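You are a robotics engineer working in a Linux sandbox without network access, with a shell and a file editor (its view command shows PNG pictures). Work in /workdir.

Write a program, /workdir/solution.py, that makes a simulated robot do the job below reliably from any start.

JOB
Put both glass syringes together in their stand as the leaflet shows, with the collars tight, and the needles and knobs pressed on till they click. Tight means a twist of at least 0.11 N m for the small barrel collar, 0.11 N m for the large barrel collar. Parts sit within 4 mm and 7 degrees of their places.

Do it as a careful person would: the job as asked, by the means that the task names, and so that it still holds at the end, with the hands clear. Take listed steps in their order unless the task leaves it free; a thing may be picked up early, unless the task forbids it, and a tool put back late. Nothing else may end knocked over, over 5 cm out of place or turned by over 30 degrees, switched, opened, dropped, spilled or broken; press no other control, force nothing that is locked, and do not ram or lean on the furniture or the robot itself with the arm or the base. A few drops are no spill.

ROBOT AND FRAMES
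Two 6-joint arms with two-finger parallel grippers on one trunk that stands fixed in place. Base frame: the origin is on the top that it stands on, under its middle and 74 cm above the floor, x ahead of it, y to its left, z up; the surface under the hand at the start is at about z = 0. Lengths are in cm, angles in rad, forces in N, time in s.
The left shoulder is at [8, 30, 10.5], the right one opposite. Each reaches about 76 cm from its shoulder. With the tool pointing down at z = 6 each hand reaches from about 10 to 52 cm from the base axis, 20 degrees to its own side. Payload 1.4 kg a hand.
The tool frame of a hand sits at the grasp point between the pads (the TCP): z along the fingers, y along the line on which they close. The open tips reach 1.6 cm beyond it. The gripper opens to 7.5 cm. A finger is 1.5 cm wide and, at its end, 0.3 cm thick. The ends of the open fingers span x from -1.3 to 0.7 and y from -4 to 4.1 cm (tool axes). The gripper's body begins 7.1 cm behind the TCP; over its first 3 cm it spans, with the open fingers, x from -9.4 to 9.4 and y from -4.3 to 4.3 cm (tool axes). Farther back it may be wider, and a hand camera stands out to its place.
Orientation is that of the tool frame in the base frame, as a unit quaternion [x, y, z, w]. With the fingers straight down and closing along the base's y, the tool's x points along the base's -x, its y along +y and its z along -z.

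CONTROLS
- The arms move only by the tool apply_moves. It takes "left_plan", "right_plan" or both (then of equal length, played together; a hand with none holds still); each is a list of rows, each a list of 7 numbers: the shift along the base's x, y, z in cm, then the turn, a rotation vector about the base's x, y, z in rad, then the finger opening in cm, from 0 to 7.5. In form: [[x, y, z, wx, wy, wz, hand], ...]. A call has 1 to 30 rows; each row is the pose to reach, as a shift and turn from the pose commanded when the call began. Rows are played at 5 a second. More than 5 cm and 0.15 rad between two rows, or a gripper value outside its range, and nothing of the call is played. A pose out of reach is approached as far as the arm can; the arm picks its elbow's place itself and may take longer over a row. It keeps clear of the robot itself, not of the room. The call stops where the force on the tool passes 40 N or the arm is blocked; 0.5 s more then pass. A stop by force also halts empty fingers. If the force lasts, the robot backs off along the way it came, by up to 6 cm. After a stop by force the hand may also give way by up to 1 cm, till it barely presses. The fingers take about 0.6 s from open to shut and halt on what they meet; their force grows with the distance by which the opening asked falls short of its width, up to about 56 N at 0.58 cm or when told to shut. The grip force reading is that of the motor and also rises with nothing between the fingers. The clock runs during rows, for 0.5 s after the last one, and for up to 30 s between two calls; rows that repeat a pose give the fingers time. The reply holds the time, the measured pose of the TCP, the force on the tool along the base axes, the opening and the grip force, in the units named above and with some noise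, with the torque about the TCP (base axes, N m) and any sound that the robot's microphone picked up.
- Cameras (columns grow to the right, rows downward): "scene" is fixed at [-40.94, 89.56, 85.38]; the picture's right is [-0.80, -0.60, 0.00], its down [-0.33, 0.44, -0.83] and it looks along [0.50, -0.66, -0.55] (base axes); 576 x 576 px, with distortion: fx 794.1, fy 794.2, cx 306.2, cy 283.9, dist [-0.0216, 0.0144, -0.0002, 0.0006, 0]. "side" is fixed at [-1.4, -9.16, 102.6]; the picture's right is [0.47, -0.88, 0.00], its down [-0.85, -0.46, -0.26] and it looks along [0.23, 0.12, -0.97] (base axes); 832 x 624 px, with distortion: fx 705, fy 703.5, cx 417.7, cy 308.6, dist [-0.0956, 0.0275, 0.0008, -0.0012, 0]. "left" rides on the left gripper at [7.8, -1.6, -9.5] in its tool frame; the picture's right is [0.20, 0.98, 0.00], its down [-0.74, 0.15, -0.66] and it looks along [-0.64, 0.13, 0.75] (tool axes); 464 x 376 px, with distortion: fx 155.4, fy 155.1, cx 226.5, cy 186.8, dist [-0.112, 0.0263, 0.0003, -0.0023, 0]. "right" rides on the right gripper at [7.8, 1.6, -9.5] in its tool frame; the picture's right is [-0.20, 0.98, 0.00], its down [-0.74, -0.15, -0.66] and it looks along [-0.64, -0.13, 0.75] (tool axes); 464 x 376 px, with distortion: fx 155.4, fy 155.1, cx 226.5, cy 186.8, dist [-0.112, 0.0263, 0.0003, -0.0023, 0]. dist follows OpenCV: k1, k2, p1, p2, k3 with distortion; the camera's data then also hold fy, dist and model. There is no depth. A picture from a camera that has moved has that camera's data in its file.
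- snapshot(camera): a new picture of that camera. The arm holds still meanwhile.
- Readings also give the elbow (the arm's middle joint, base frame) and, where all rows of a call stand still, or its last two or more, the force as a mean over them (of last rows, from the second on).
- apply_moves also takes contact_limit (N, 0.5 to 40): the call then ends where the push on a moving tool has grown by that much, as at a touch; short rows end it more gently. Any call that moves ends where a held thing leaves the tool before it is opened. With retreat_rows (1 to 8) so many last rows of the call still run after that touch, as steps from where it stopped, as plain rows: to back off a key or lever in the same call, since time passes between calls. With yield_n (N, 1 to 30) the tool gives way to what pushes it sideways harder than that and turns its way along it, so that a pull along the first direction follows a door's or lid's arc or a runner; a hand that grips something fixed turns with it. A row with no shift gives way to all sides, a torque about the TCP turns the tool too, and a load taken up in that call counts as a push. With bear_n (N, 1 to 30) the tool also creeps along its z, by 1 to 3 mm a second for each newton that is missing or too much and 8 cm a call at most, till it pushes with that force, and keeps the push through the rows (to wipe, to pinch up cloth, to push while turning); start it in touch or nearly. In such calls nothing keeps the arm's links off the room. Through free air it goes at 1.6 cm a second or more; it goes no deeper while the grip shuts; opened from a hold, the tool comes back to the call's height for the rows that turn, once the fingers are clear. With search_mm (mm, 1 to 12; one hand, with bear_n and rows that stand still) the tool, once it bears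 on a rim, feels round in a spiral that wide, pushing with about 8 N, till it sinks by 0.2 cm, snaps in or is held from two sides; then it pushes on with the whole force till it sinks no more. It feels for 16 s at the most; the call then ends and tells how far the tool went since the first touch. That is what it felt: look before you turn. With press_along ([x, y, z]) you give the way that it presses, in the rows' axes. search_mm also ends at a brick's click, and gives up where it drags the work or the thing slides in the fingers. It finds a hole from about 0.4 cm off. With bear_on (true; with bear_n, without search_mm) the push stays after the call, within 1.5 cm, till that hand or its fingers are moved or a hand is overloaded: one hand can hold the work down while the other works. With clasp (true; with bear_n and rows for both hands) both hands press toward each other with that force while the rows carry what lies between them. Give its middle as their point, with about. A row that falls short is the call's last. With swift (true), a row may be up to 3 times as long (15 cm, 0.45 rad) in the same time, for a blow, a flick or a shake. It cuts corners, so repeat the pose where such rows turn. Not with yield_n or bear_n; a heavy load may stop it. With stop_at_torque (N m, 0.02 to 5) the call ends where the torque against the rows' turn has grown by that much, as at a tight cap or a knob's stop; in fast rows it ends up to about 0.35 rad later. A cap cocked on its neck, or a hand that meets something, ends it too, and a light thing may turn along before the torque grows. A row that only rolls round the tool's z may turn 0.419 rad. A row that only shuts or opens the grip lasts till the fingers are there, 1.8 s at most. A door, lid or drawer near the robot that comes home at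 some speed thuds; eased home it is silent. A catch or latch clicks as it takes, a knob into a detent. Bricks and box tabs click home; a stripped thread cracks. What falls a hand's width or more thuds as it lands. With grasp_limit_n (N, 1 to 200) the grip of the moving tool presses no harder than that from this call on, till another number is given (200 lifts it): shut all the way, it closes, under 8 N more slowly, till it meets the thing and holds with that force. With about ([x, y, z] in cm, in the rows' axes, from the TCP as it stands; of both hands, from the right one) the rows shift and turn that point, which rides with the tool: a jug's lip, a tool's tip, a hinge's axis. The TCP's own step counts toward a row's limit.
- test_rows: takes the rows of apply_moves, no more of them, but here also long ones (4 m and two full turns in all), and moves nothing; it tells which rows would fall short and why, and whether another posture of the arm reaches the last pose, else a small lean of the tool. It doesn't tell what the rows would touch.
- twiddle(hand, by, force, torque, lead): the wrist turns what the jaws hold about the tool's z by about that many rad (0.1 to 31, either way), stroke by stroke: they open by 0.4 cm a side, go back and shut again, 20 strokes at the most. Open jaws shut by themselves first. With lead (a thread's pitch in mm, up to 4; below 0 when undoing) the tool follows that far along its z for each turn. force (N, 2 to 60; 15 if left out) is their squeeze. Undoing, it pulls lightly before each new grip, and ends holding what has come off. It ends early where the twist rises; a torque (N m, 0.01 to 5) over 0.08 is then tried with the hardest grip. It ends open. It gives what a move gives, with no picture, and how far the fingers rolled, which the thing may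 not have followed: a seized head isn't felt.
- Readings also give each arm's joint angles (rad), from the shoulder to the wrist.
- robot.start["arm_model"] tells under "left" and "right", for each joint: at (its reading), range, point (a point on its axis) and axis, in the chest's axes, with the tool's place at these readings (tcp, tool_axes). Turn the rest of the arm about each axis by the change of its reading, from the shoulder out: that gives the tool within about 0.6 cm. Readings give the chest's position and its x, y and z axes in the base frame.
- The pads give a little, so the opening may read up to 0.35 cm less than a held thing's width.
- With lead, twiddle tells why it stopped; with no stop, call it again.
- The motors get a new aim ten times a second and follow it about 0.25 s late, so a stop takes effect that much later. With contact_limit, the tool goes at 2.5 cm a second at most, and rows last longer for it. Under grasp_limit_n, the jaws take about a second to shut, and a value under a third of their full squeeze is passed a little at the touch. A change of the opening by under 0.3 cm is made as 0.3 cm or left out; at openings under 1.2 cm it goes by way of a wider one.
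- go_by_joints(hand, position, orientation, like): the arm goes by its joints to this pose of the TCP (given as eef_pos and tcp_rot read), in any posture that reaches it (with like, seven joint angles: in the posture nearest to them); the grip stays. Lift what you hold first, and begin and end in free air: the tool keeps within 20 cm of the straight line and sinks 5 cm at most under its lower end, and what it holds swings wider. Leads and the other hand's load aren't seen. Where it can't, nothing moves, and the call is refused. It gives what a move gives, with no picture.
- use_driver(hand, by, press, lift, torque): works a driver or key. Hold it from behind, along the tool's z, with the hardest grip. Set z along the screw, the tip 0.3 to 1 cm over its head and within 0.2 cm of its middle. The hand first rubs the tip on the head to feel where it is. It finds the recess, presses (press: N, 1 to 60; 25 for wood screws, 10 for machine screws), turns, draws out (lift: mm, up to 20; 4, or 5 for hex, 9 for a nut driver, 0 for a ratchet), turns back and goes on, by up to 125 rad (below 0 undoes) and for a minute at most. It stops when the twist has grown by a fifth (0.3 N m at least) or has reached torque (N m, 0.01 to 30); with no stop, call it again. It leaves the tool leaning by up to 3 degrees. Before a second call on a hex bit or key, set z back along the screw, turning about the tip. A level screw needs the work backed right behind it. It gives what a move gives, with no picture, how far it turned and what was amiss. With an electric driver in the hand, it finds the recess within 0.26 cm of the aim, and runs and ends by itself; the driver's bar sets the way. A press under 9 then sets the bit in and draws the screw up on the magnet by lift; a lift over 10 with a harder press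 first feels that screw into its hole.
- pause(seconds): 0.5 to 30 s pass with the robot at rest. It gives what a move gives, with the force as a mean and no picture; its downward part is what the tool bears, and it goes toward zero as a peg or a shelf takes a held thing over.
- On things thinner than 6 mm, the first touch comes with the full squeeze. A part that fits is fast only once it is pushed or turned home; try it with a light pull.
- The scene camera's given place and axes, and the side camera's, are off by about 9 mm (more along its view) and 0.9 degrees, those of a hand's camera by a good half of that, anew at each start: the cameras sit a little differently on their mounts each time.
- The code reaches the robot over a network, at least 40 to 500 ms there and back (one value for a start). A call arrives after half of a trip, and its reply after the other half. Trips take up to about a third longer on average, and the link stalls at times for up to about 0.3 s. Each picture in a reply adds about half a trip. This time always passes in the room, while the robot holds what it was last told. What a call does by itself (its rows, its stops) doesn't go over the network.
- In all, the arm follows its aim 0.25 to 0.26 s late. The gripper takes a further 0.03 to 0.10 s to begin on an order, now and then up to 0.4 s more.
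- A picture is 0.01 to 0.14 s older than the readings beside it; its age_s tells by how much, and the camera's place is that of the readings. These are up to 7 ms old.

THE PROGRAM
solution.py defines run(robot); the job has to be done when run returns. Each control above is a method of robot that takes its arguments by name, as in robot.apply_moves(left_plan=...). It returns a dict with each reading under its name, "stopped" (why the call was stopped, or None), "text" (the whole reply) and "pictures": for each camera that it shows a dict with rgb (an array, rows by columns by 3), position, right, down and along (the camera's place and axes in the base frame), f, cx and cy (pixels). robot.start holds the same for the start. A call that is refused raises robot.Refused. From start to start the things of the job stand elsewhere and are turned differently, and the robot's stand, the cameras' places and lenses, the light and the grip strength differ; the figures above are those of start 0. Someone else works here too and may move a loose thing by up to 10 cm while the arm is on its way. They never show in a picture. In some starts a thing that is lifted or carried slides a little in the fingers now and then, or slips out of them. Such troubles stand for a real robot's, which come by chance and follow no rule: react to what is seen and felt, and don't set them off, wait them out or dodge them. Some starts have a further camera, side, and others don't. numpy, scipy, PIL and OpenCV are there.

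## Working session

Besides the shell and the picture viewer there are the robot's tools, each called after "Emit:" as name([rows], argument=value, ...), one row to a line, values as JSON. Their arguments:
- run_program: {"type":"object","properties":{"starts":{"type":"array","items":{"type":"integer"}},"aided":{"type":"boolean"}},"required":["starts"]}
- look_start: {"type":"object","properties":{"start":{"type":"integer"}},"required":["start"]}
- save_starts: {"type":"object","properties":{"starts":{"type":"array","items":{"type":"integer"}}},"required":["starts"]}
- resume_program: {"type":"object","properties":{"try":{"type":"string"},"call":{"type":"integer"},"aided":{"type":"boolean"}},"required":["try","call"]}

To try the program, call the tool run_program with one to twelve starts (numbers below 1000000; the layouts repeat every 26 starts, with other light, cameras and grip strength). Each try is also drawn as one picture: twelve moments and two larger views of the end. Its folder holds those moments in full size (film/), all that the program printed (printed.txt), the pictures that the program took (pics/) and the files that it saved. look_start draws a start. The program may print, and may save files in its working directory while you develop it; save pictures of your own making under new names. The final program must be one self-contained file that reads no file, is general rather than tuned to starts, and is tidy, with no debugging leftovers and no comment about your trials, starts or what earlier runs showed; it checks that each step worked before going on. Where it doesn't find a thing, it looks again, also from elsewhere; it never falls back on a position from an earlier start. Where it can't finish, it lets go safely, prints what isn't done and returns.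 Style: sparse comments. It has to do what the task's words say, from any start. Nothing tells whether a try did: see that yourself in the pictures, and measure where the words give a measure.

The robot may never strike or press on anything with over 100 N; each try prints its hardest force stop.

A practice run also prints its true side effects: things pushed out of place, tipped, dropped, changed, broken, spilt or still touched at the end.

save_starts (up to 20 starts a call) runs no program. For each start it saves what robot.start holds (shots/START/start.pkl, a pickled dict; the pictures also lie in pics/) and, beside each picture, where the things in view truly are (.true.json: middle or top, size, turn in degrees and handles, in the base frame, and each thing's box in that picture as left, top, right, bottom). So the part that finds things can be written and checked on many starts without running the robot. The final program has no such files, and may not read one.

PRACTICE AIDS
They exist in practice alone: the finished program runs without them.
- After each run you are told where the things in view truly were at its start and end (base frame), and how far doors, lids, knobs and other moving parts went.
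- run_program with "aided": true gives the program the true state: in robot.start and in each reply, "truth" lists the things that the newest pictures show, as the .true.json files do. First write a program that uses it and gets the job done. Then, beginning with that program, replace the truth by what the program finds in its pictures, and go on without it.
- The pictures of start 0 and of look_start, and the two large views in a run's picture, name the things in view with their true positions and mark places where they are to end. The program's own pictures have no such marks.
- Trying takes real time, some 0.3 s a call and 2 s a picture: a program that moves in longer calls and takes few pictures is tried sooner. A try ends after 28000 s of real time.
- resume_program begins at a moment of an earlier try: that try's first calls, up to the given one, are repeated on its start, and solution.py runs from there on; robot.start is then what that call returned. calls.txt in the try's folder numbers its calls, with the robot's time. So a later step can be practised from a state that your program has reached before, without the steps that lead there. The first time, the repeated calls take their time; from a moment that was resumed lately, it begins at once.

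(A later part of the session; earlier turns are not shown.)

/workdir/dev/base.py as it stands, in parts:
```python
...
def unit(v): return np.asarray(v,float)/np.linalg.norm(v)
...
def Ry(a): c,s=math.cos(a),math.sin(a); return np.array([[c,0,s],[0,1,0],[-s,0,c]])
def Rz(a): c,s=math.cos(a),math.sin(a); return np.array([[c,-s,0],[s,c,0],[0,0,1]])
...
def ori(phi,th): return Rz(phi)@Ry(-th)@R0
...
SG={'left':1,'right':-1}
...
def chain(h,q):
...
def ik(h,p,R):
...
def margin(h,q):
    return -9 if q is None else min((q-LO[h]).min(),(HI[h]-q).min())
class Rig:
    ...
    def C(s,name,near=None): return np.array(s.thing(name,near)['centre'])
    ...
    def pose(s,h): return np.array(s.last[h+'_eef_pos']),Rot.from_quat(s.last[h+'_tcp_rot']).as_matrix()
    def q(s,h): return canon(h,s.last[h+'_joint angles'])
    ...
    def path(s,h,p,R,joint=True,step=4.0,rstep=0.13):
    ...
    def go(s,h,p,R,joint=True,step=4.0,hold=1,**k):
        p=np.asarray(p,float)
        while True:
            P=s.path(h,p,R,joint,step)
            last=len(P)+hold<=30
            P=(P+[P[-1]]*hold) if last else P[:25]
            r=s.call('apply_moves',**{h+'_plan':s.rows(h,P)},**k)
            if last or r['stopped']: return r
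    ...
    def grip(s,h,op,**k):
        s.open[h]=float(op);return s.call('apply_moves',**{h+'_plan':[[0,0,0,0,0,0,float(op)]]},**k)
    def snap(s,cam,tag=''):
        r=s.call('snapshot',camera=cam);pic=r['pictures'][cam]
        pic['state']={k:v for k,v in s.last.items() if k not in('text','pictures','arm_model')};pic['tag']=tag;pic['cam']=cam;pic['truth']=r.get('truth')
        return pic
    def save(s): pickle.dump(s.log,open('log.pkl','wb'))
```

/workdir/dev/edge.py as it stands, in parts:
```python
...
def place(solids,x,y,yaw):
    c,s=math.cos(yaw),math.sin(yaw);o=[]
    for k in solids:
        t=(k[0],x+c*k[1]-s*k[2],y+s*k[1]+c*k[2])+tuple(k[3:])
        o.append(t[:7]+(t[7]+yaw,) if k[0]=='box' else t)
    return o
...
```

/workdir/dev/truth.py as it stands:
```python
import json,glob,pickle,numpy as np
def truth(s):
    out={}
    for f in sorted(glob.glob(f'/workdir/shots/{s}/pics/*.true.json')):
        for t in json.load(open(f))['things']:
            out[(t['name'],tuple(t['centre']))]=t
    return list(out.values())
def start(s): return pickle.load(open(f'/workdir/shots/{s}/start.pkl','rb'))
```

View /workdir/v/a.png

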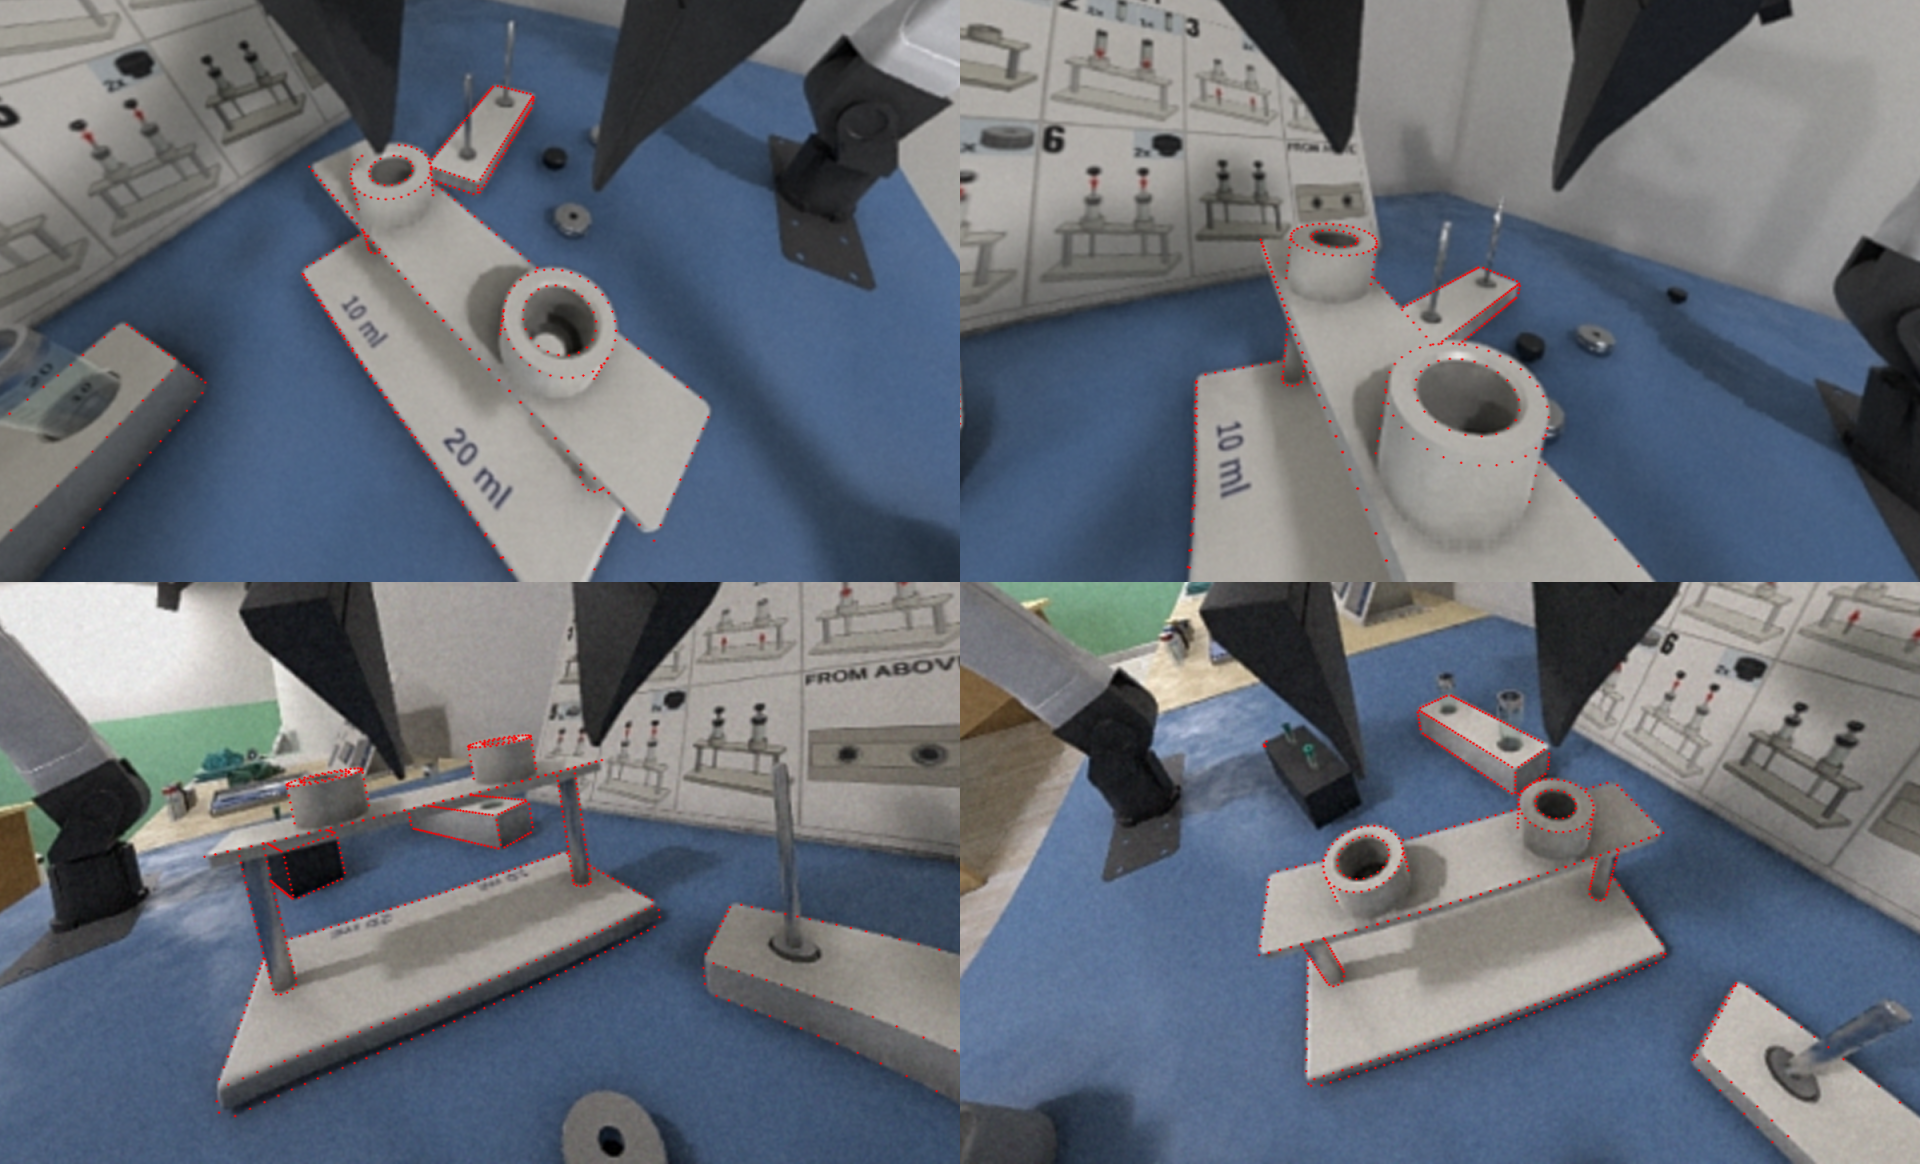

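```bash
cd /workdir; cat > dev/coll.py <<'E'
from base import *
from edge import place
def stand_solids():
    return [('box',0,0,0,1.3,11,5,0),('box',0,0,9.2,9.6,10.5,2.25,0),('cyl',9.2,0,1.3,9.2,.6),('cyl',-9.2,0,1.3,9.2,.6),('cyl',-5,0,9.6,11.8,1.9),('cyl',5,0,9.6,11.8,1.9)]
def finger_pts():
    prof=[(1.6,-1.0,.25,.3),(1.0,-1.5,.3,.4),(0,-2.4,.5,.6),(-1,-3.3,.7,.95),(-2,-4.2,.85,1.3),(-3,-5.3,1.05,1.65),(-4,-6.8,1.25,2.0),(-5,-9.0,1.45,2.3),(-6,-9.2,1.6,2.3),(-7,-9.2,1.6,2.3)]
    P=[]
    for z,a,b,t in prof:
        for x in np.linspace(a,b,2+int((b-a)/2.2)): P+=[(x,0,z,0),(x,t,z,0)]
    return np.array(P)
FING=finger_pts()
def hand_spheres(h,w):
    s=SG[h];f=FING+[0,w/2,0,0]
    body=[(x,y,-8.4,1.0) for x in np.linspace(-8.4,0.2,5) for y in np.linspace(-3.9,3.9,5)]
    body+=[(-4.4,0,z,3.0) for z in(-11,-13,-15,-17)]+[(-8,0,-10.3,1.5)]
    body+=[(8.5,-1.75*s,-10.3,1.9)]+[(x,-1.75*s*(x+4.4)/13,-11.3,.6) for x in(0,2,4,6)]
    return np.vstack([f,f*[1,-1,1,1],body])
def spheres(h,q,w):
    p2,p3,p4,W,p,R,B=chain(h,q);H=hand_spheres(h,w);a5=B[:,0]
    A=[(*(W+a5*d),3.3) for d in(5.5,7.5)]+[(*p4,3.9),(*((p4+W)/2+a5*3.5),2.6),(*p3,4.8)]
    fore=Rz(q[0])@Ry(q[1]+q[2]);e=p3+fore@[-6,0,0]
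    A+=[(*(e+(p4-e)*t),3.2+1.2*(t<.2)) for t in np.linspace(.1,.85,6)]+[(*(p2+(p3-p2)*t),3.4) for t in np.linspace(.25,.88,6)]
    return np.vstack([np.c_[H[:,:3]@R.T+p,H[:,3]],A])
class World:
    def __init__(s,solids,leaf=None):
        b=np.array([k[1:] for k in solids if k[0]=='box']).reshape(-1,7);c=np.array([k[1:] for k in solids if k[0]=='cyl']).reshape(-1,5)
        s.xy=np.r_[b[:,:2],c[:,:2]];z=np.r_[b[:,2:4],c[:,2:4]];s.zc=z.mean(1);s.zh=(z[:,1]-z[:,0])/2
        s.h=np.r_[b[:,4:6],np.zeros((len(c),2))];s.r=np.r_[np.zeros(len(b)),c[:,4]];a=np.r_[b[:,6],np.zeros(len(c))];s.c=np.cos(a);s.s=np.sin(a);s.leaf=leaf
    def dist(s,S):
        dx=S[:,:1]-s.xy[:,0];dy=S[:,1:2]-s.xy[:,1]
        u=abs(dx*s.c+dy*s.s)-s.h[:,0];v=abs(dy*s.c-dx*s.s)-s.h[:,1]
        a=np.hypot(np.maximum(u,0),np.maximum(v,0))+np.minimum(np.maximum(u,v),0)-s.r;b=abs(S[:,2:3]-s.zc)-s.zh
        d=np.hypot(np.maximum(a,0),np.maximum(b,0))+np.minimum(np.maximum(a,b),0)
        d=np.minimum(d.min(1),S[:,2])
        if s.leaf is not None:
            x,y,a=s.leaf;o=S[:,:2]-[x,y];u=o@[-math.sin(a),math.cos(a)];v=o@[math.cos(a),math.sin(a)]
            d=np.minimum(d,np.max([abs(v)-21,S[:,2]-26.5,-((u+9.65)*.866-S[:,2]*.5),-9.65-u],0))
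        return d-S[:,3]
def world_from(T,skip=()):
    S=[('cyl',-1,0,0,6,5.5),('cyl',-2,0,0,70,2.5),('cyl',6,30,0,13,4.5),('cyl',6,-30,0,13,4.5)];leaf=None
    for t in T:
        if any(t is k for k in skip): continue
        x,y=t['centre'][:2];a=t['yaw']*D;n=t['name']
        if 'stand' in n: S+=place(stand_solids(),x,y,a)
        elif 'block' in n: S+=[('box',x,y,0,t['size'][2],t['size'][0]/2,t['size'][1]/2,a)]
        elif 'leaflet' in n: leaf=(x,y,a)
        else: S+=[('cyl',x,y,*t['foot_top_z'],.3 if 'plunger' in n else t['size'][0]/2)]
    return S,leaf
def selfclear(h,q,w):
    S=spheres(h,q,w);A=S[-6:];H=S[:-17]
    return (np.linalg.norm(H[:,None,:3]-A[:,:3],axis=2)-H[:,3:]-A[:,3]).min()
E
cat > dev/feas1.py <<'E'
import sys;sys.path.insert(0,'/workdir/dev')
from coll import *
from truth import truth
def clear(h,W,g,phi,th,gp,w):
    R=ori(phi,th);q=ik(h,g-R@gp,R);m=margin(h,q)
    if m<0.06: return -9
    return min(W.dist(spheres(h,q,w)).min(),selfclear(h,q,w))
gp=np.array([-.5,0,.9])
for s in range(26):
    T=truth(s);st=[t for t in T if 'stand' in t['name']][0];a=st['yaw']*D;c=np.array(st['centre'][:2])
    nd=[t for t in T if 'needle' in t['name'] and 'block' not in t['name']];br=[t for t in T if 'syringe barrel' in t['name']]
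    S,leaf=world_from(T,nd+br);so=[c+sg*5*np.array([math.cos(a),math.sin(a)]) for sg in(-1,1)]
    S+=[('cyl',*so[0],9.6,15.9,1),('cyl',*so[1],9.6,17.1,1.2)];W=World(S,leaf);line=''
    for tag,pts,zs,h in(('pick',[n['centre'][:2] for n in nd],(5.4,),'left'),('L',so,(6.6,7.5),'left'),('R',so,(6.6,7.5),'right')):
        for p in pts:
            best={}
            for th in(-45,-50,-55,-60):
                for phi in range(0,360,10):
                    H=ori(phi*D,th*D);cl=min(clear(h,W,np.r_[p,z],phi*D,th*D,gp,1.4) for z in zs)
                    if cl>best.get(th,(-8,))[0]: best[th]=(cl,phi)
            th=max(best,key=lambda k:best[k][0]) if best else None
            line+=' %s[%s]'%(tag,'%4.1f %d %3d'%(best[th][0],-th,best[th][1]) if best else '    --     ')
    print('%2d (%2.0f,%3.0f,%4d)'%(s,*c,st['yaw']),line)
E
time python3 dev/feas1.py
```

```text
 0 (11, 13, 177)  pick[ 0.2 45  70] pick[ 0.2 45 110] L[-0.4 50  60] L[-0.1 60 130] R[-0.2 60 320] R[-1.4 60 200]
 1 (37,-12,-168)  pick[ 0.2 45  20] pick[ 0.2 45  30] L[-0.3 60  70] L[-0.3 55 180] R[-0.1 60 270] R[-0.1 60 140]
 2 (19, -9, 179)  pick[ 0.2 45 200] pick[ 0.2 45  40] L[-0.2 55  50] L[-0.2 55  40] R[-0.1 60 310] R[-0.1 60 290]
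 3 (33,-18,  13)  pick[ 0.2 45  40] pick[ 0.2 45 170] L[-0.2 55 180] L[-0.1 60  60] R[-0.1 60 150] R[-0.1 60 270]
 4 (28, -2, 164)  pick[ 0.2 45  70] pick[ 0.2 45 210] L[-0.1 60  70] L[-0.1 60  50] R[-0.2 55 300] R[-0.1 60 290]
 5 (23,-15, -29)  pick[ 0.2 45 180] pick[ 0.2 45 190] L[-0.2 55  50] L[-0.1 60  40] R[-0.1 60 200] R[-0.1 60 260]
 6 (23, 18, -89)  pick[ 0.2 45 150] pick[ 0.2 45 270] L[-0.1 60 200] L[-0.1 60 190] R[-0.2 55 320] R[-0.2 60 190]
 7 (21,  0,  33)  pick[ 0.2 45  70] pick[ 0.2 45  70] L[-0.7 45 200] L[-0.2 55  50] R[-0.1 60 310] R[-0.1 60 300]
 8 (33,  5, 176)  pick[ 0.2 45 200] pick[ 0.2 45 200] L[-0.3 55 220] L[-0.1 60  80] R[-0.3 55 290] R[-0.1 60 300]
 9 (39, 14, -65)  pick[ 0.2 45 230] pick[ 0.2 45 250] L[-0.1 60 230] L[-0.1 60 210] R[-1.0 55 170] R[-0.2 55 300]
10 (38, 16, -82)  pick[ 0.2 45 140] pick[ 0.0 45 130] L[-0.1 60 210] L[-0.1 60 200] R[-0.6 45 180] R[-0.1 60 160]
11 (28, 13, 167)  pick[ 0.2 45 100] pick[ 0.2 45 130] L[-0.1 60 220] L[-0.1 60  50] R[-0.3 55 300] R[-0.2 55 190]
12 (35,  3, 178)  pick[ 0.2 45 160] pick[ 0.2 45  30] L[-0.2 60  80] L[-0.2 55  70] R[-0.2 55 280] R[-0.1 60 290]
13 (29, -1,   8)  pick[ 0.2 45 200] pick[ 0.2 45  30] L[-0.1 60  60] L[-0.1 60  70] R[-0.1 60 310] R[-0.2 55 290]
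14 (37,  1, 161)  pick[ 0.2 45 210] pick[ 0.2 45 200] L[-0.2 55  80] L[-0.1 60 200] R[-0.2 55 280] R[-0.1 60 290]
15 (32, 12, 120)  pick[ 0.2 45 110] pick[ 0.2 45 140] L[-0.1 60 210] L[-0.1 60 220] R[-0.2 55 290] R[-0.1 60 170]
16 (18,  7,-134)  pick[ 0.2 45  80] pick[ 0.2 45 120] L[-0.1 60 170] L[-0.7 45  10] R[-0.1 60 310] R[-0.1 60 320]
17 (38, -1, -54)  pick[ 0.2 45  40] pick[ 0.2 45  30] L[-0.1 60 200] L[-0.1 60 210] R[-0.1 60 170] R[-0.3 60 280]
18 (35,  6, -96)  pick[ 0.2 45  90] pick[ 0.2 45 210] L[-0.1 60 200] L[-0.1 60 190] R[-0.2 55 160] R[-0.1 60 170]
19 (23, -7, -66)  pick[ 0.2 45  70] pick[ 0.2 45 190] L[-0.1 60  50] L[-0.2 55  60] R[-0.1 60 170] R[-0.1 60 170]
20 (36,-12, 119)  pick[ 0.2 45  40] pick[ 0.2 45  20] L[-0.1 60  60] L[-0.2 55  70] R[-0.2 55 280] R[-0.1 60 160]
21 (35, 12,   6)  pick[ 0.2 45 110] pick[ 0.2 45 130] L[-0.1 60  70] L[-0.1 60  90] R[-0.2 55 320] R[-0.3 55 290]
22 (42, 17,  75)  pick[ 0.2 45 110] pick[ 0.2 45 280] L[-0.1 60 210] L[-0.2 60 100] R[-0.1 60 160] R[    --     ]
23 (28,  6,  93)  pick[ 0.2 45 220] pick[ 0.2 45 210] L[-0.1 60 190] L[-0.1 60 210] R[-0.1 60 180] R[-0.2 55 180]
24 (39,  2,-171)  pick[ 0.2 45  80] pick[ 0.2 45 210] L[-0.3 55  80] L[-0.1 60  70] R[-0.3 60 290] R[-0.1 60 290]
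25 (33,  5,-176)  pick[ 0.2 45 120] pick[ 0.2 45 220] L[-0.1 60  80] L[-0.1 60  60] R[-0.3 55 290] R[-0.1 60 300]
real	0m5.627s
user	0m5.781s
sys	0m0.036s
```

```bash
cd /workdir; cat > dev/feas2.py <<'E'
import sys;sys.path.insert(0,'/workdir/dev')
import coll
from coll import *
from truth import truth
pr=np.array([(1.6,-1.0,.25,.3),(1.0,-1.5,.35,.4),(0,-2.4,.5,.6),(-1,-3.3,.7,.95),(-2,-4.2,.85,1.3),(-3,-5.3,1.05,1.65),(-4,-6.8,1.25,2.0),(-5,-9.0,1.45,2.3),(-6,-9.2,1.6,2.3),(-7,-9.2,1.6,2.3)])[::-1]
P=[]
for z in np.arange(-7,1.61,.215):
    a,b,t=[np.interp(z,pr[:,0],pr[:,i]) for i in(1,2,3)]
    P+=[(x,t,z,0) for x in (a,b)]
coll.FING=np.array(P)
def clear(h,W,g,phi,th,gp,w):
    R=ori(phi,th);q=ik(h,g-R@gp,R);m=margin(h,q)
    if m<0.05: return -9
    return min(W.dist(spheres(h,q,w)).min(),selfclear(h,q,w))
gp=np.array([-.4,0,1.1])
for loose in (1,0):
  print('loose parts as obstacles',loose)
  for s in range(26):
    T=truth(s);st=[t for t in T if 'stand' in t['name']][0];a=st['yaw']*D;c=np.array(st['centre'][:2])
    nd=[t for t in T if 'needle' in t['name'] and 'block' not in t['name']];br=[t for t in T if 'syringe barrel' in t['name']]
    lo=[] if loose else [t for t in T if 'knob' in t['name'] or 'collar' in t['name']]
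    S,leaf=world_from(T,nd+br+lo);so=[c+sg*5*np.array([math.cos(a),math.sin(a)]) for sg in(-1,1)]
    S+=[('cyl',*so[0],9.6,15.9,1),('cyl',*so[1],9.6,17.1,1.2)];W=World(S,leaf or (61,-15,-90*D));line=''
    for tag,h in(('L','left'),('R','right')):
        for p in so:
            best=(-8,)
            for th in(-40,-45,-50,-55,-60,-65):
                for phi in range(0,360,5):
                  for z in np.arange(3.0,6,.4):
                    cl=clear(h,W,np.r_[p,z],phi*D,th*D,gp,.7)
                    if cl==-9: break
                    if cl>best[0]:
                        cl=min(cl,clear(h,W,np.r_[p,z+.8],phi*D,th*D,gp,.7))
                        if cl>best[0]: best=(cl,-th,phi,z)
            line+=' %s[%s]'%(tag,'%4.1f %d %3d %.1f'%best if len(best)>1 else '      --       ')
    print('%2d (%2.0f,%3.0f,%4d)'%(s,*c,st['yaw']),line)
E
time python3 dev/feas2.py
```

```text
loose parts as obstacles 1
 0 (11, 13, 177)  L[ 0.0 40   0 3.4] L[ 0.2 50 175 3.0] R[-0.1 40 310 3.0] R[-0.9 50 325 3.4]
 1 (37,-12,-168)  L[-0.1 40  60 3.0] L[-0.1 65 195 5.8] R[ 0.1 50 265 3.4] R[ 0.4 50 275 3.4]
 2 (19, -9, 179)  L[-0.1 40  50 3.0] L[-0.2 45  45 5.4] R[ 0.3 50 285 3.0] R[ 0.3 55 285 3.8]
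 3 (33,-18,  13)  L[-0.1 45 185 3.0] L[-0.1 55  55 3.8] R[ 0.5 50 275 3.4] R[ 0.2 50 265 3.0]
 4 (28, -2, 164)  L[ 0.1 45  75 3.4] L[ 0.5 55  70 4.2] R[-0.1 40 275 3.0] R[-0.0 50 165 4.2]
 5 (23,-15, -29)  L[-0.1 40 160 3.0] L[ 0.1 60  40 4.6] R[ 0.1 45 150 3.4] R[ 0.4 50 250 3.4]
 6 (23, 18, -89)  L[ 0.4 50 195 3.0] L[ 0.6 55 180 4.2] R[-0.1 55 325 3.8] R[-0.1 60 330 5.0]
 7 (21,  0,  33)  L[-0.2 40 200 5.0] L[-0.1 55  60 3.8] R[ 0.7 50 300 3.4] R[ 0.4 50 290 3.0]
 8 (33,  5, 176)  L[-0.1 45  85 5.0] L[ 0.1 50  80 4.2] R[-0.2 45 285 5.4] R[ 0.0 50 180 3.4]
 9 (39, 14, -65)  L[ 0.7 50 205 3.4] L[ 0.1 50 205 4.2] R[-0.2 40 175 5.8] R[-0.0 50 300 3.0]
10 (38, 16, -82)  L[ 0.1 55 210 3.8] L[ 0.4 50 200 3.0] R[ 0.4 50 175 3.0] R[-0.1 55 160 3.4]
11 (28, 13, 167)  L[ 0.4 50  85 3.4] L[ 0.0 55 170 3.8] R[-0.2 40 315 3.8] R[-0.2 45 305 5.4]
12 (35,  3, 178)  L[-0.1 50  80 5.0] L[-0.2 50 205 3.0] R[-0.2 45 280 5.4] R[ 0.0 55 290 3.8]
13 (29, -1,   8)  L[ 0.1 50 185 3.4] L[ 0.2 50  80 3.0] R[ 0.5 50 285 3.4] R[ 0.2 50 280 4.2]
14 (37,  1, 161)  L[-0.1 55 220 3.4] L[ 0.1 50  70 4.2] R[-0.1 40 275 3.0] R[-0.1 55 170 3.8]
15 (32, 12, 120)  L[ 0.4 50 195 3.0] L[ 0.6 55 210 4.2] R[-0.2 60 310 5.4] R[-0.1 55 170 3.8]
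16 (18,  7,-134)  L[-0.1 40  40 3.4] L[-0.1 65 150 5.4] R[ 0.0 45 305 3.0] R[ 0.4 50 315 3.8]
17 (38, -1, -54)  L[ 0.1 50 195 3.0] L[ 0.1 50 215 3.0] R[-0.1 40 170 3.0] R[-0.2 50 275 3.8]
18 (35,  6, -96)  L[-0.1 60 200 4.6] L[-0.1 50 200 3.8] R[-0.1 40 315 3.0] R[ 0.1 50 175 4.2]
19 (23, -7, -66)  L[ 0.0 55 180 3.8] L[-0.1 55  60 3.8] R[ 0.4 50 195 3.4] R[ 0.2 55 185 3.8]
20 (36,-12, 119)  L[ 0.1 65 195 5.4] L[-0.0 65 205 5.4] R[-0.1 40 270 3.0] R[-0.1 55 165 3.8]
21 (35, 12,   6)  L[ 0.5 50  90 3.4] L[-0.1 50  90 4.6] R[-0.1 40 155 3.0] R[-0.2 45 300 4.6]
22 (42, 17,  75)  L[-0.1 40 225 3.0] L[-0.2 50 105 3.0] R[ 0.1 65 160 5.4] R[      --       ]
23 (28,  6,  93)  L[ 0.4 50 180 3.4] L[ 0.6 55 185 4.2] R[ 0.5 50 185 3.4] R[-0.1 50 185 5.0]
24 (39,  2,-171)  L[-0.2 45  90 5.4] L[ 0.2 50 190 3.4] R[-0.2 55 145 4.6] R[ 0.0 50 285 4.2]
25 (33,  5,-176)  L[ 0.2 50  90 3.8] L[ 0.1 50 185 3.8] R[-0.2 45 310 3.8] R[ 0.2 50 290 3.0]
loose parts as obstacles 0
 0 (11, 13, 177)  L[ 0.0 40   0 3.4] L[ 0.2 50 175 3.0] R[-0.1 40 310 3.0] R[-0.9 50 325 3.4]
 1 (37,-12,-168)  L[-0.1 40  60 3.0] L[-0.1 65 195 5.8] R[ 0.1 50 265 3.4] R[ 0.4 50 275 3.4]
 2 (19, -9, 179)  L[-0.1 40  50 3.0] L[-0.2 45  45 5.4] R[ 0.6 55 270 4.2] R[ 0.3 55 285 3.8]
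 3 (33,-18,  13)  L[-0.1 45 185 3.0] L[-0.1 55  55 3.8] R[ 0.5 50 275 3.4] R[ 0.2 50 265 3.0]
 4 (28, -2, 164)  L[ 0.1 45  75 3.4] L[ 0.5 55  70 4.2] R[-0.1 40 275 3.0] R[-0.0 50 165 4.2]
 5 (23,-15, -29)  L[-0.1 40 160 3.0] L[ 0.1 60  40 4.6] R[ 0.1 45 150 3.4] R[ 0.4 50 250 3.4]
 6 (23, 18, -89)  L[ 0.4 50 195 3.0] L[ 0.6 55 180 4.2] R[-0.1 55 325 3.8] R[-0.1 50 335 3.0]
 7 (21,  0,  33)  L[-0.2 40 200 5.0] L[-0.1 55  60 3.8] R[ 0.7 50 300 3.4] R[ 0.4 50 290 3.0]
 8 (33,  5, 176)  L[-0.1 45  85 5.0] L[ 0.1 50  80 4.2] R[-0.2 45 285 5.4] R[ 0.0 50 180 3.4]
 9 (39, 14, -65)  L[ 0.7 50 205 3.4] L[ 0.1 50 205 4.2] R[-0.2 40 175 5.8] R[-0.0 50 300 3.0]
10 (38, 16, -82)  L[ 0.1 55 210 3.8] L[ 0.4 50 200 3.0] R[ 0.4 50 175 3.0] R[-0.1 55 160 3.4]
11 (28, 13, 167)  L[ 0.4 50  85 3.4] L[ 0.0 55 170 3.8] R[-0.2 40 315 3.8] R[-0.2 45 305 5.4]
12 (35,  3, 178)  L[-0.1 50  80 5.0] L[-0.2 50 205 3.0] R[-0.2 45 280 5.4] R[ 0.0 55 290 3.8]
13 (29, -1,   8)  L[ 0.1 50 185 3.4] L[ 0.2 50  80 3.0] R[ 0.5 50 285 3.4] R[ 0.2 50 280 3.8]
14 (37,  1, 161)  L[-0.1 55 220 3.4] L[ 0.1 50  70 4.2] R[-0.1 40 275 3.0] R[-0.1 55 170 3.8]
15 (32, 12, 120)  L[ 0.4 50 195 3.0] L[ 0.6 55 210 4.2] R[-0.2 60 310 4.6] R[-0.1 55 170 3.8]
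16 (18,  7,-134)  L[-0.1 40  40 3.4] L[-0.1 65 150 5.4] R[ 0.0 45 305 3.0] R[ 0.5 55 310 4.2]
17 (38, -1, -54)  L[ 0.1 50 195 3.0] L[ 0.1 50 215 3.0] R[-0.1 40 170 3.0] R[-0.2 50 275 3.8]
18 (35,  6, -96)  L[-0.1 60 200 4.6] L[ 0.1 50 190 3.4] R[-0.1 40 315 3.0] R[ 0.1 50 175 4.2]
19 (23, -7, -66)  L[ 0.0 55 180 3.8] L[-0.1 55  60 3.8] R[ 0.4 50 195 3.4] R[ 0.3 50 295 3.0]
20 (36,-12, 119)  L[ 0.1 65 195 5.4] L[-0.0 65 205 5.4] R[-0.1 40 270 3.0] R[-0.1 55 165 3.8]
21 (35, 12,   6)  L[ 0.5 50  90 3.4] L[-0.1 50  90 4.6] R[-0.1 40 155 3.0] R[-0.2 45 300 4.6]
22 (42, 17,  75)  L[-0.1 40 225 3.0] L[-0.2 50 105 3.0] R[ 0.1 65 160 5.4] R[      --       ]
23 (28,  6,  93)  L[ 0.4 50 180 3.4] L[ 0.6 55 185 4.2] R[ 0.5 50 185 3.4] R[-0.1 50 185 5.0]
24 (39,  2,-171)  L[-0.2 45  90 5.4] L[ 0.2 50 190 3.4] R[-0.2 55 145 4.6] R[ 0.0 50 285 4.2]
25 (33,  5,-176)  L[ 0.2 50  90 3.8] L[ 0.3 50 185 3.0] R[-0.2 45 310 3.8] R[ 0.2 50 185 3.4]
real	1m26.840s
user	1m26.945s
sys	0m0.036s
```

```bash
cd /workdir; cat > solution.py <<'E'
import sys; sys.path.insert(0,'/workdir/dev')
from coll import *
from cam import Cam
def az(h,p): return math.atan2(p[1]-30*SG[h],p[0]-6)
def run(robot):
    g=Rig(robot);rng=np.random.default_rng(1)
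    T=g.truth;S,leaf=world_from(T);W=World(S,leaf);C=g.C('stand')
    def park(h): g.go(h,[24,46*SG[h],24],ori(SG[h]*30*D,30*D))
    try:
        for h in SG: g.go(h,[32,30*SG[h],24],ori(0,30*D));park(h)
        for h in SG:
            n=0
            for op in(7.5,4,2,0): g.grip(h,op);g.snap(h,'grip')
            g.go(h,[28,20*SG[h],26],ori(-SG[h]*20*D,30*D))
            while n<32:
                p=np.r_[rng.uniform(15,48),SG[h]*rng.uniform(-12,32),rng.uniform(5,28)]
                phi=math.atan2(C[1]-p[1],C[0]-p[0]) if np.linalg.norm(C[:2]-p[:2])>8 else az(h,p)
                R=ori(phi+rng.uniform(-30,30)*D,rng.uniform(0,65)*D);q=ik(h,p,R)
                if margin(h,q)<.1: continue
                q0=g.q(h)
                if any(W.dist(spheres(h,q0+(q-q0)*t,0)).min()<(2.5 if t>.15 else 1) or selfclear(h,q0+(q-q0)*t,0)<1.5 for t in np.linspace(.05,1,20)): continue
                c=p+R@[7.8,0,-9.5];d=unit(C-c)@R@np.array([-.64,0,.75])
                if d<.8 or np.linalg.norm(C-c)>32 or (C-c)@R@[-.76,0,-.65]>0: continue
                g.go(h,p,R,hold=3);g.snap(h,'cal');n+=1
                print(h,n,g.pose(h)[0]-p,g.q(h)-q)
            p,R=g.pose(h);g.go(h,[p[0],p[1],26],ori(az(h,p),35*D));park(h)
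    finally: g.save()
E
```

```text
(no output)
```

Emit:
run_program(starts=[4,13,25], aided=true)

```text
start 4: the simulator could not run this start; take another

start 13: the simulator could not run this start; take another

start 25: the simulator could not run this start; take another
```

```bash
cd /workdir; ls -la runs; for d in runs/00[7-9]* runs/01*; do echo $d; ls $d; tail -5 $d/printed.txt; tail -3 $d/calls.txt; done 2>&1 | head -60; ps aux | head -20; df -h /workdir | tail -1; ls dev
```

```text
total 36
drwxr-xr-x 9 agent agent 4096 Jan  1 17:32 .
drwxr-xr-x 8 agent agent 4096 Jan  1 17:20 ..
drwxr-xr-x 3 agent agent 4096 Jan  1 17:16 003_start5
drwxr-xr-x 4 agent agent 4096 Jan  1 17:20 004_start4
drwxr-xr-x 4 agent agent 4096 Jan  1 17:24 005_start4
drwxr-xr-x 4 agent agent 4096 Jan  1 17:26 006_start4
drwxr-xr-x 4 agent agent 4096 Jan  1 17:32 007_start13
drwxr-xr-x 4 agent agent 4096 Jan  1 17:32 007_start25
drwxr-xr-x 4 agent agent 4096 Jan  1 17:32 007_start4
runs/007_start13
pics
printed.txt
solution.py
tail: cannot open 'runs/007_start13/calls.txt' for reading: No such file or directory
runs/007_start25
pics
printed.txt
solution.py
  [5] head pan, tilt: [0.054, 1.072]
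  [7] head pan, tilt: [0.054, 1.072]
  [9] head pan, tilt: [0.054, 1.072]
  [11] head pan, tilt: [0.054, 1.072]
  [13] head pan, tilt: [0.054, 1.072]
tail: cannot open 'runs/007_start25/calls.txt' for reading: No such file or directory
runs/007_start4
pics
printed.txt
solution.py
tail: cannot open 'runs/007_start4/calls.txt' for reading: No such file or directory
runs/01*
ls: cannot access 'runs/01*': No such file or directory
tail: cannot open 'runs/01*/printed.txt' for reading: No such file or directory
tail: cannot open 'runs/01*/calls.txt' for reading: No such file or directory
USER       PID %CPU %MEM    VSZ   RSS TTY      STAT START   TIME COMMAND
root         1  0.1  0.3  64476 12576 ?        S<Ll Jan01   1:03 /process_api --firecracker-init --addr 0.0.0.0:2024 --max-ws-buffer-size 32768 --block-local-connections --log-vsock-port 5002 --control-vsock-port 5001 --listen-vsock-port 2024 --tcp-readiness-only --auth-required
root         2  0.0  0.0      0     0 ?        S    Jan01   0:00 [kthreadd]
root         3  0.0  0.0      0     0 ?        S    Jan01   0:00 [pool_workqueue_release]
root         4  0.0  0.0      0     0 ?        I<   Jan01   0:00 [kworker/R-rcu_gp]
root         5  0.0  0.0      0     0 ?        I<   Jan01   0:00 [kworker/R-sync_wq]
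root         6  0.0  0.0      0     0 ?        I<   Jan01   0:00 [kworker/R-kvfree_rcu_reclaim]
root         7  0.0  0.0      0     0 ?        I<   Jan01   0:00 [kworker/R-slub_flushwq]
root         8  0.0  0.0      0     0 ?        I<   Jan01   0:00 [kworker/R-netns]
root        10  0.0  0.0      0     0 ?        I<   Jan01   0:00 [kworker/0:0H-kblockd]
root        13  0.0  0.0      0     0 ?        I<   Jan01   0:00 [kworker/R-mm_percpu_wq]
root        14  0.0  0.0      0     0 ?        S    Jan01   0:00 [ksoftirqd/0]
root        15  0.0  0.0      0     0 ?        I    Jan01   0:00 [rcu_preempt]
root        16  0.0  0.0      0     0 ?        S    Jan01   0:00 [rcu_exp_par_gp_kthread_worker/0]
root        17  0.0  0.0      0     0 ?        S    Jan01   0:00 [rcu_exp_gp_kthread_worker]
root        18  0.0  0.0      0     0 ?        S    Jan01   0:00 [migration/0]
root        19  0.0  0.0      0     0 ?        I<   Jan01   0:00 [kworker/R-vmap_drain]
root        20  0.0  0.0      0     0 ?        I<   Jan01   0:00 [kworker/R-vmap_drain_helpers]
root        21  0.0  0.0      0     0 ?        S    Jan01   0:00 [cpuhp/0]
root        22  0.0  0.0      0     0 ?        S    Jan01   0:00 [cpuhp/1]
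/dev/vda        252G  1.7G   80G   2% /
__pycache__
base.py
cam.py
coll.py
edge.py
feas1.py
feas2.py
fit1.py
fit2.py
kin.py
lg.py
mont.py
truth.py
```

```bash
cd /workdir; for d in runs/007_*; do echo $d; ls $d $d/pics | tr '\n' ' ' | cut -c1-600; echo; wc -l $d/printed.txt; done
cat > dev/t1.py <<'E'
import sys; sys.path.insert(0,'/workdir/dev')
from coll import *
from truth import truth
import collections
def az(h,p): return math.atan2(p[1]-30*SG[h],p[0]-6)
T=truth(4);S,leaf=world_from(T);W=World(S,leaf);C=np.array([28.5,-1.9,5.9]);rng=np.random.default_rng(1);h='left'
q0=ik(h,np.array([28,20,26.]),ori(-20*D,30*D));c=collections.Counter()
print(W.dist(spheres(h,q0,0)).round(1)[-20:],selfclear(h,q0,0))
E
timeout 60 python3 dev/t1.py
```

```text
runs/007_start13
runs/007_start13: pics printed.txt solution.py  runs/007_start13/pics: 000_left.json 000_left.png 000_right.json 000_right.png 000_scene.json 000_scene.png 000_side.json 000_side.png 007_left.json 007_left.png 009_left.json 009_left.png 011_left.json 011_left.png 014_left.json 014_left.png 

0 runs/007_start13/printed.txt
runs/007_start25
runs/007_start25: pics printed.txt solution.py  runs/007_start25/pics: 000_left.json 000_left.png 000_right.json 000_right.png 000_scene.json 000_scene.png 000_side.json 000_side.png 007_left.json 007_left.png 009_left.json 009_left.png 011_left.json 011_left.png 014_left.json 014_left.png 

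9 runs/007_start25/printed.txt
runs/007_start4
runs/007_start4: pics printed.txt solution.py  runs/007_start4/pics: 000_left.json 000_left.png 000_right.json 000_right.png 000_scene.json 000_scene.png 000_side.json 000_side.png 007_left.json 007_left.png 009_left.json 009_left.png 012_left.json 012_left.png 014_left.json 014_left.png 

0 runs/007_start4/printed.txt
[24.5 22.8 21.2 30.  31.  25.8 29.  18.  24.9 25.7 25.  24.8 25.  25.6  0.4  3.6  6.8 10.  13.2 16.4] 10.103198069380419
```

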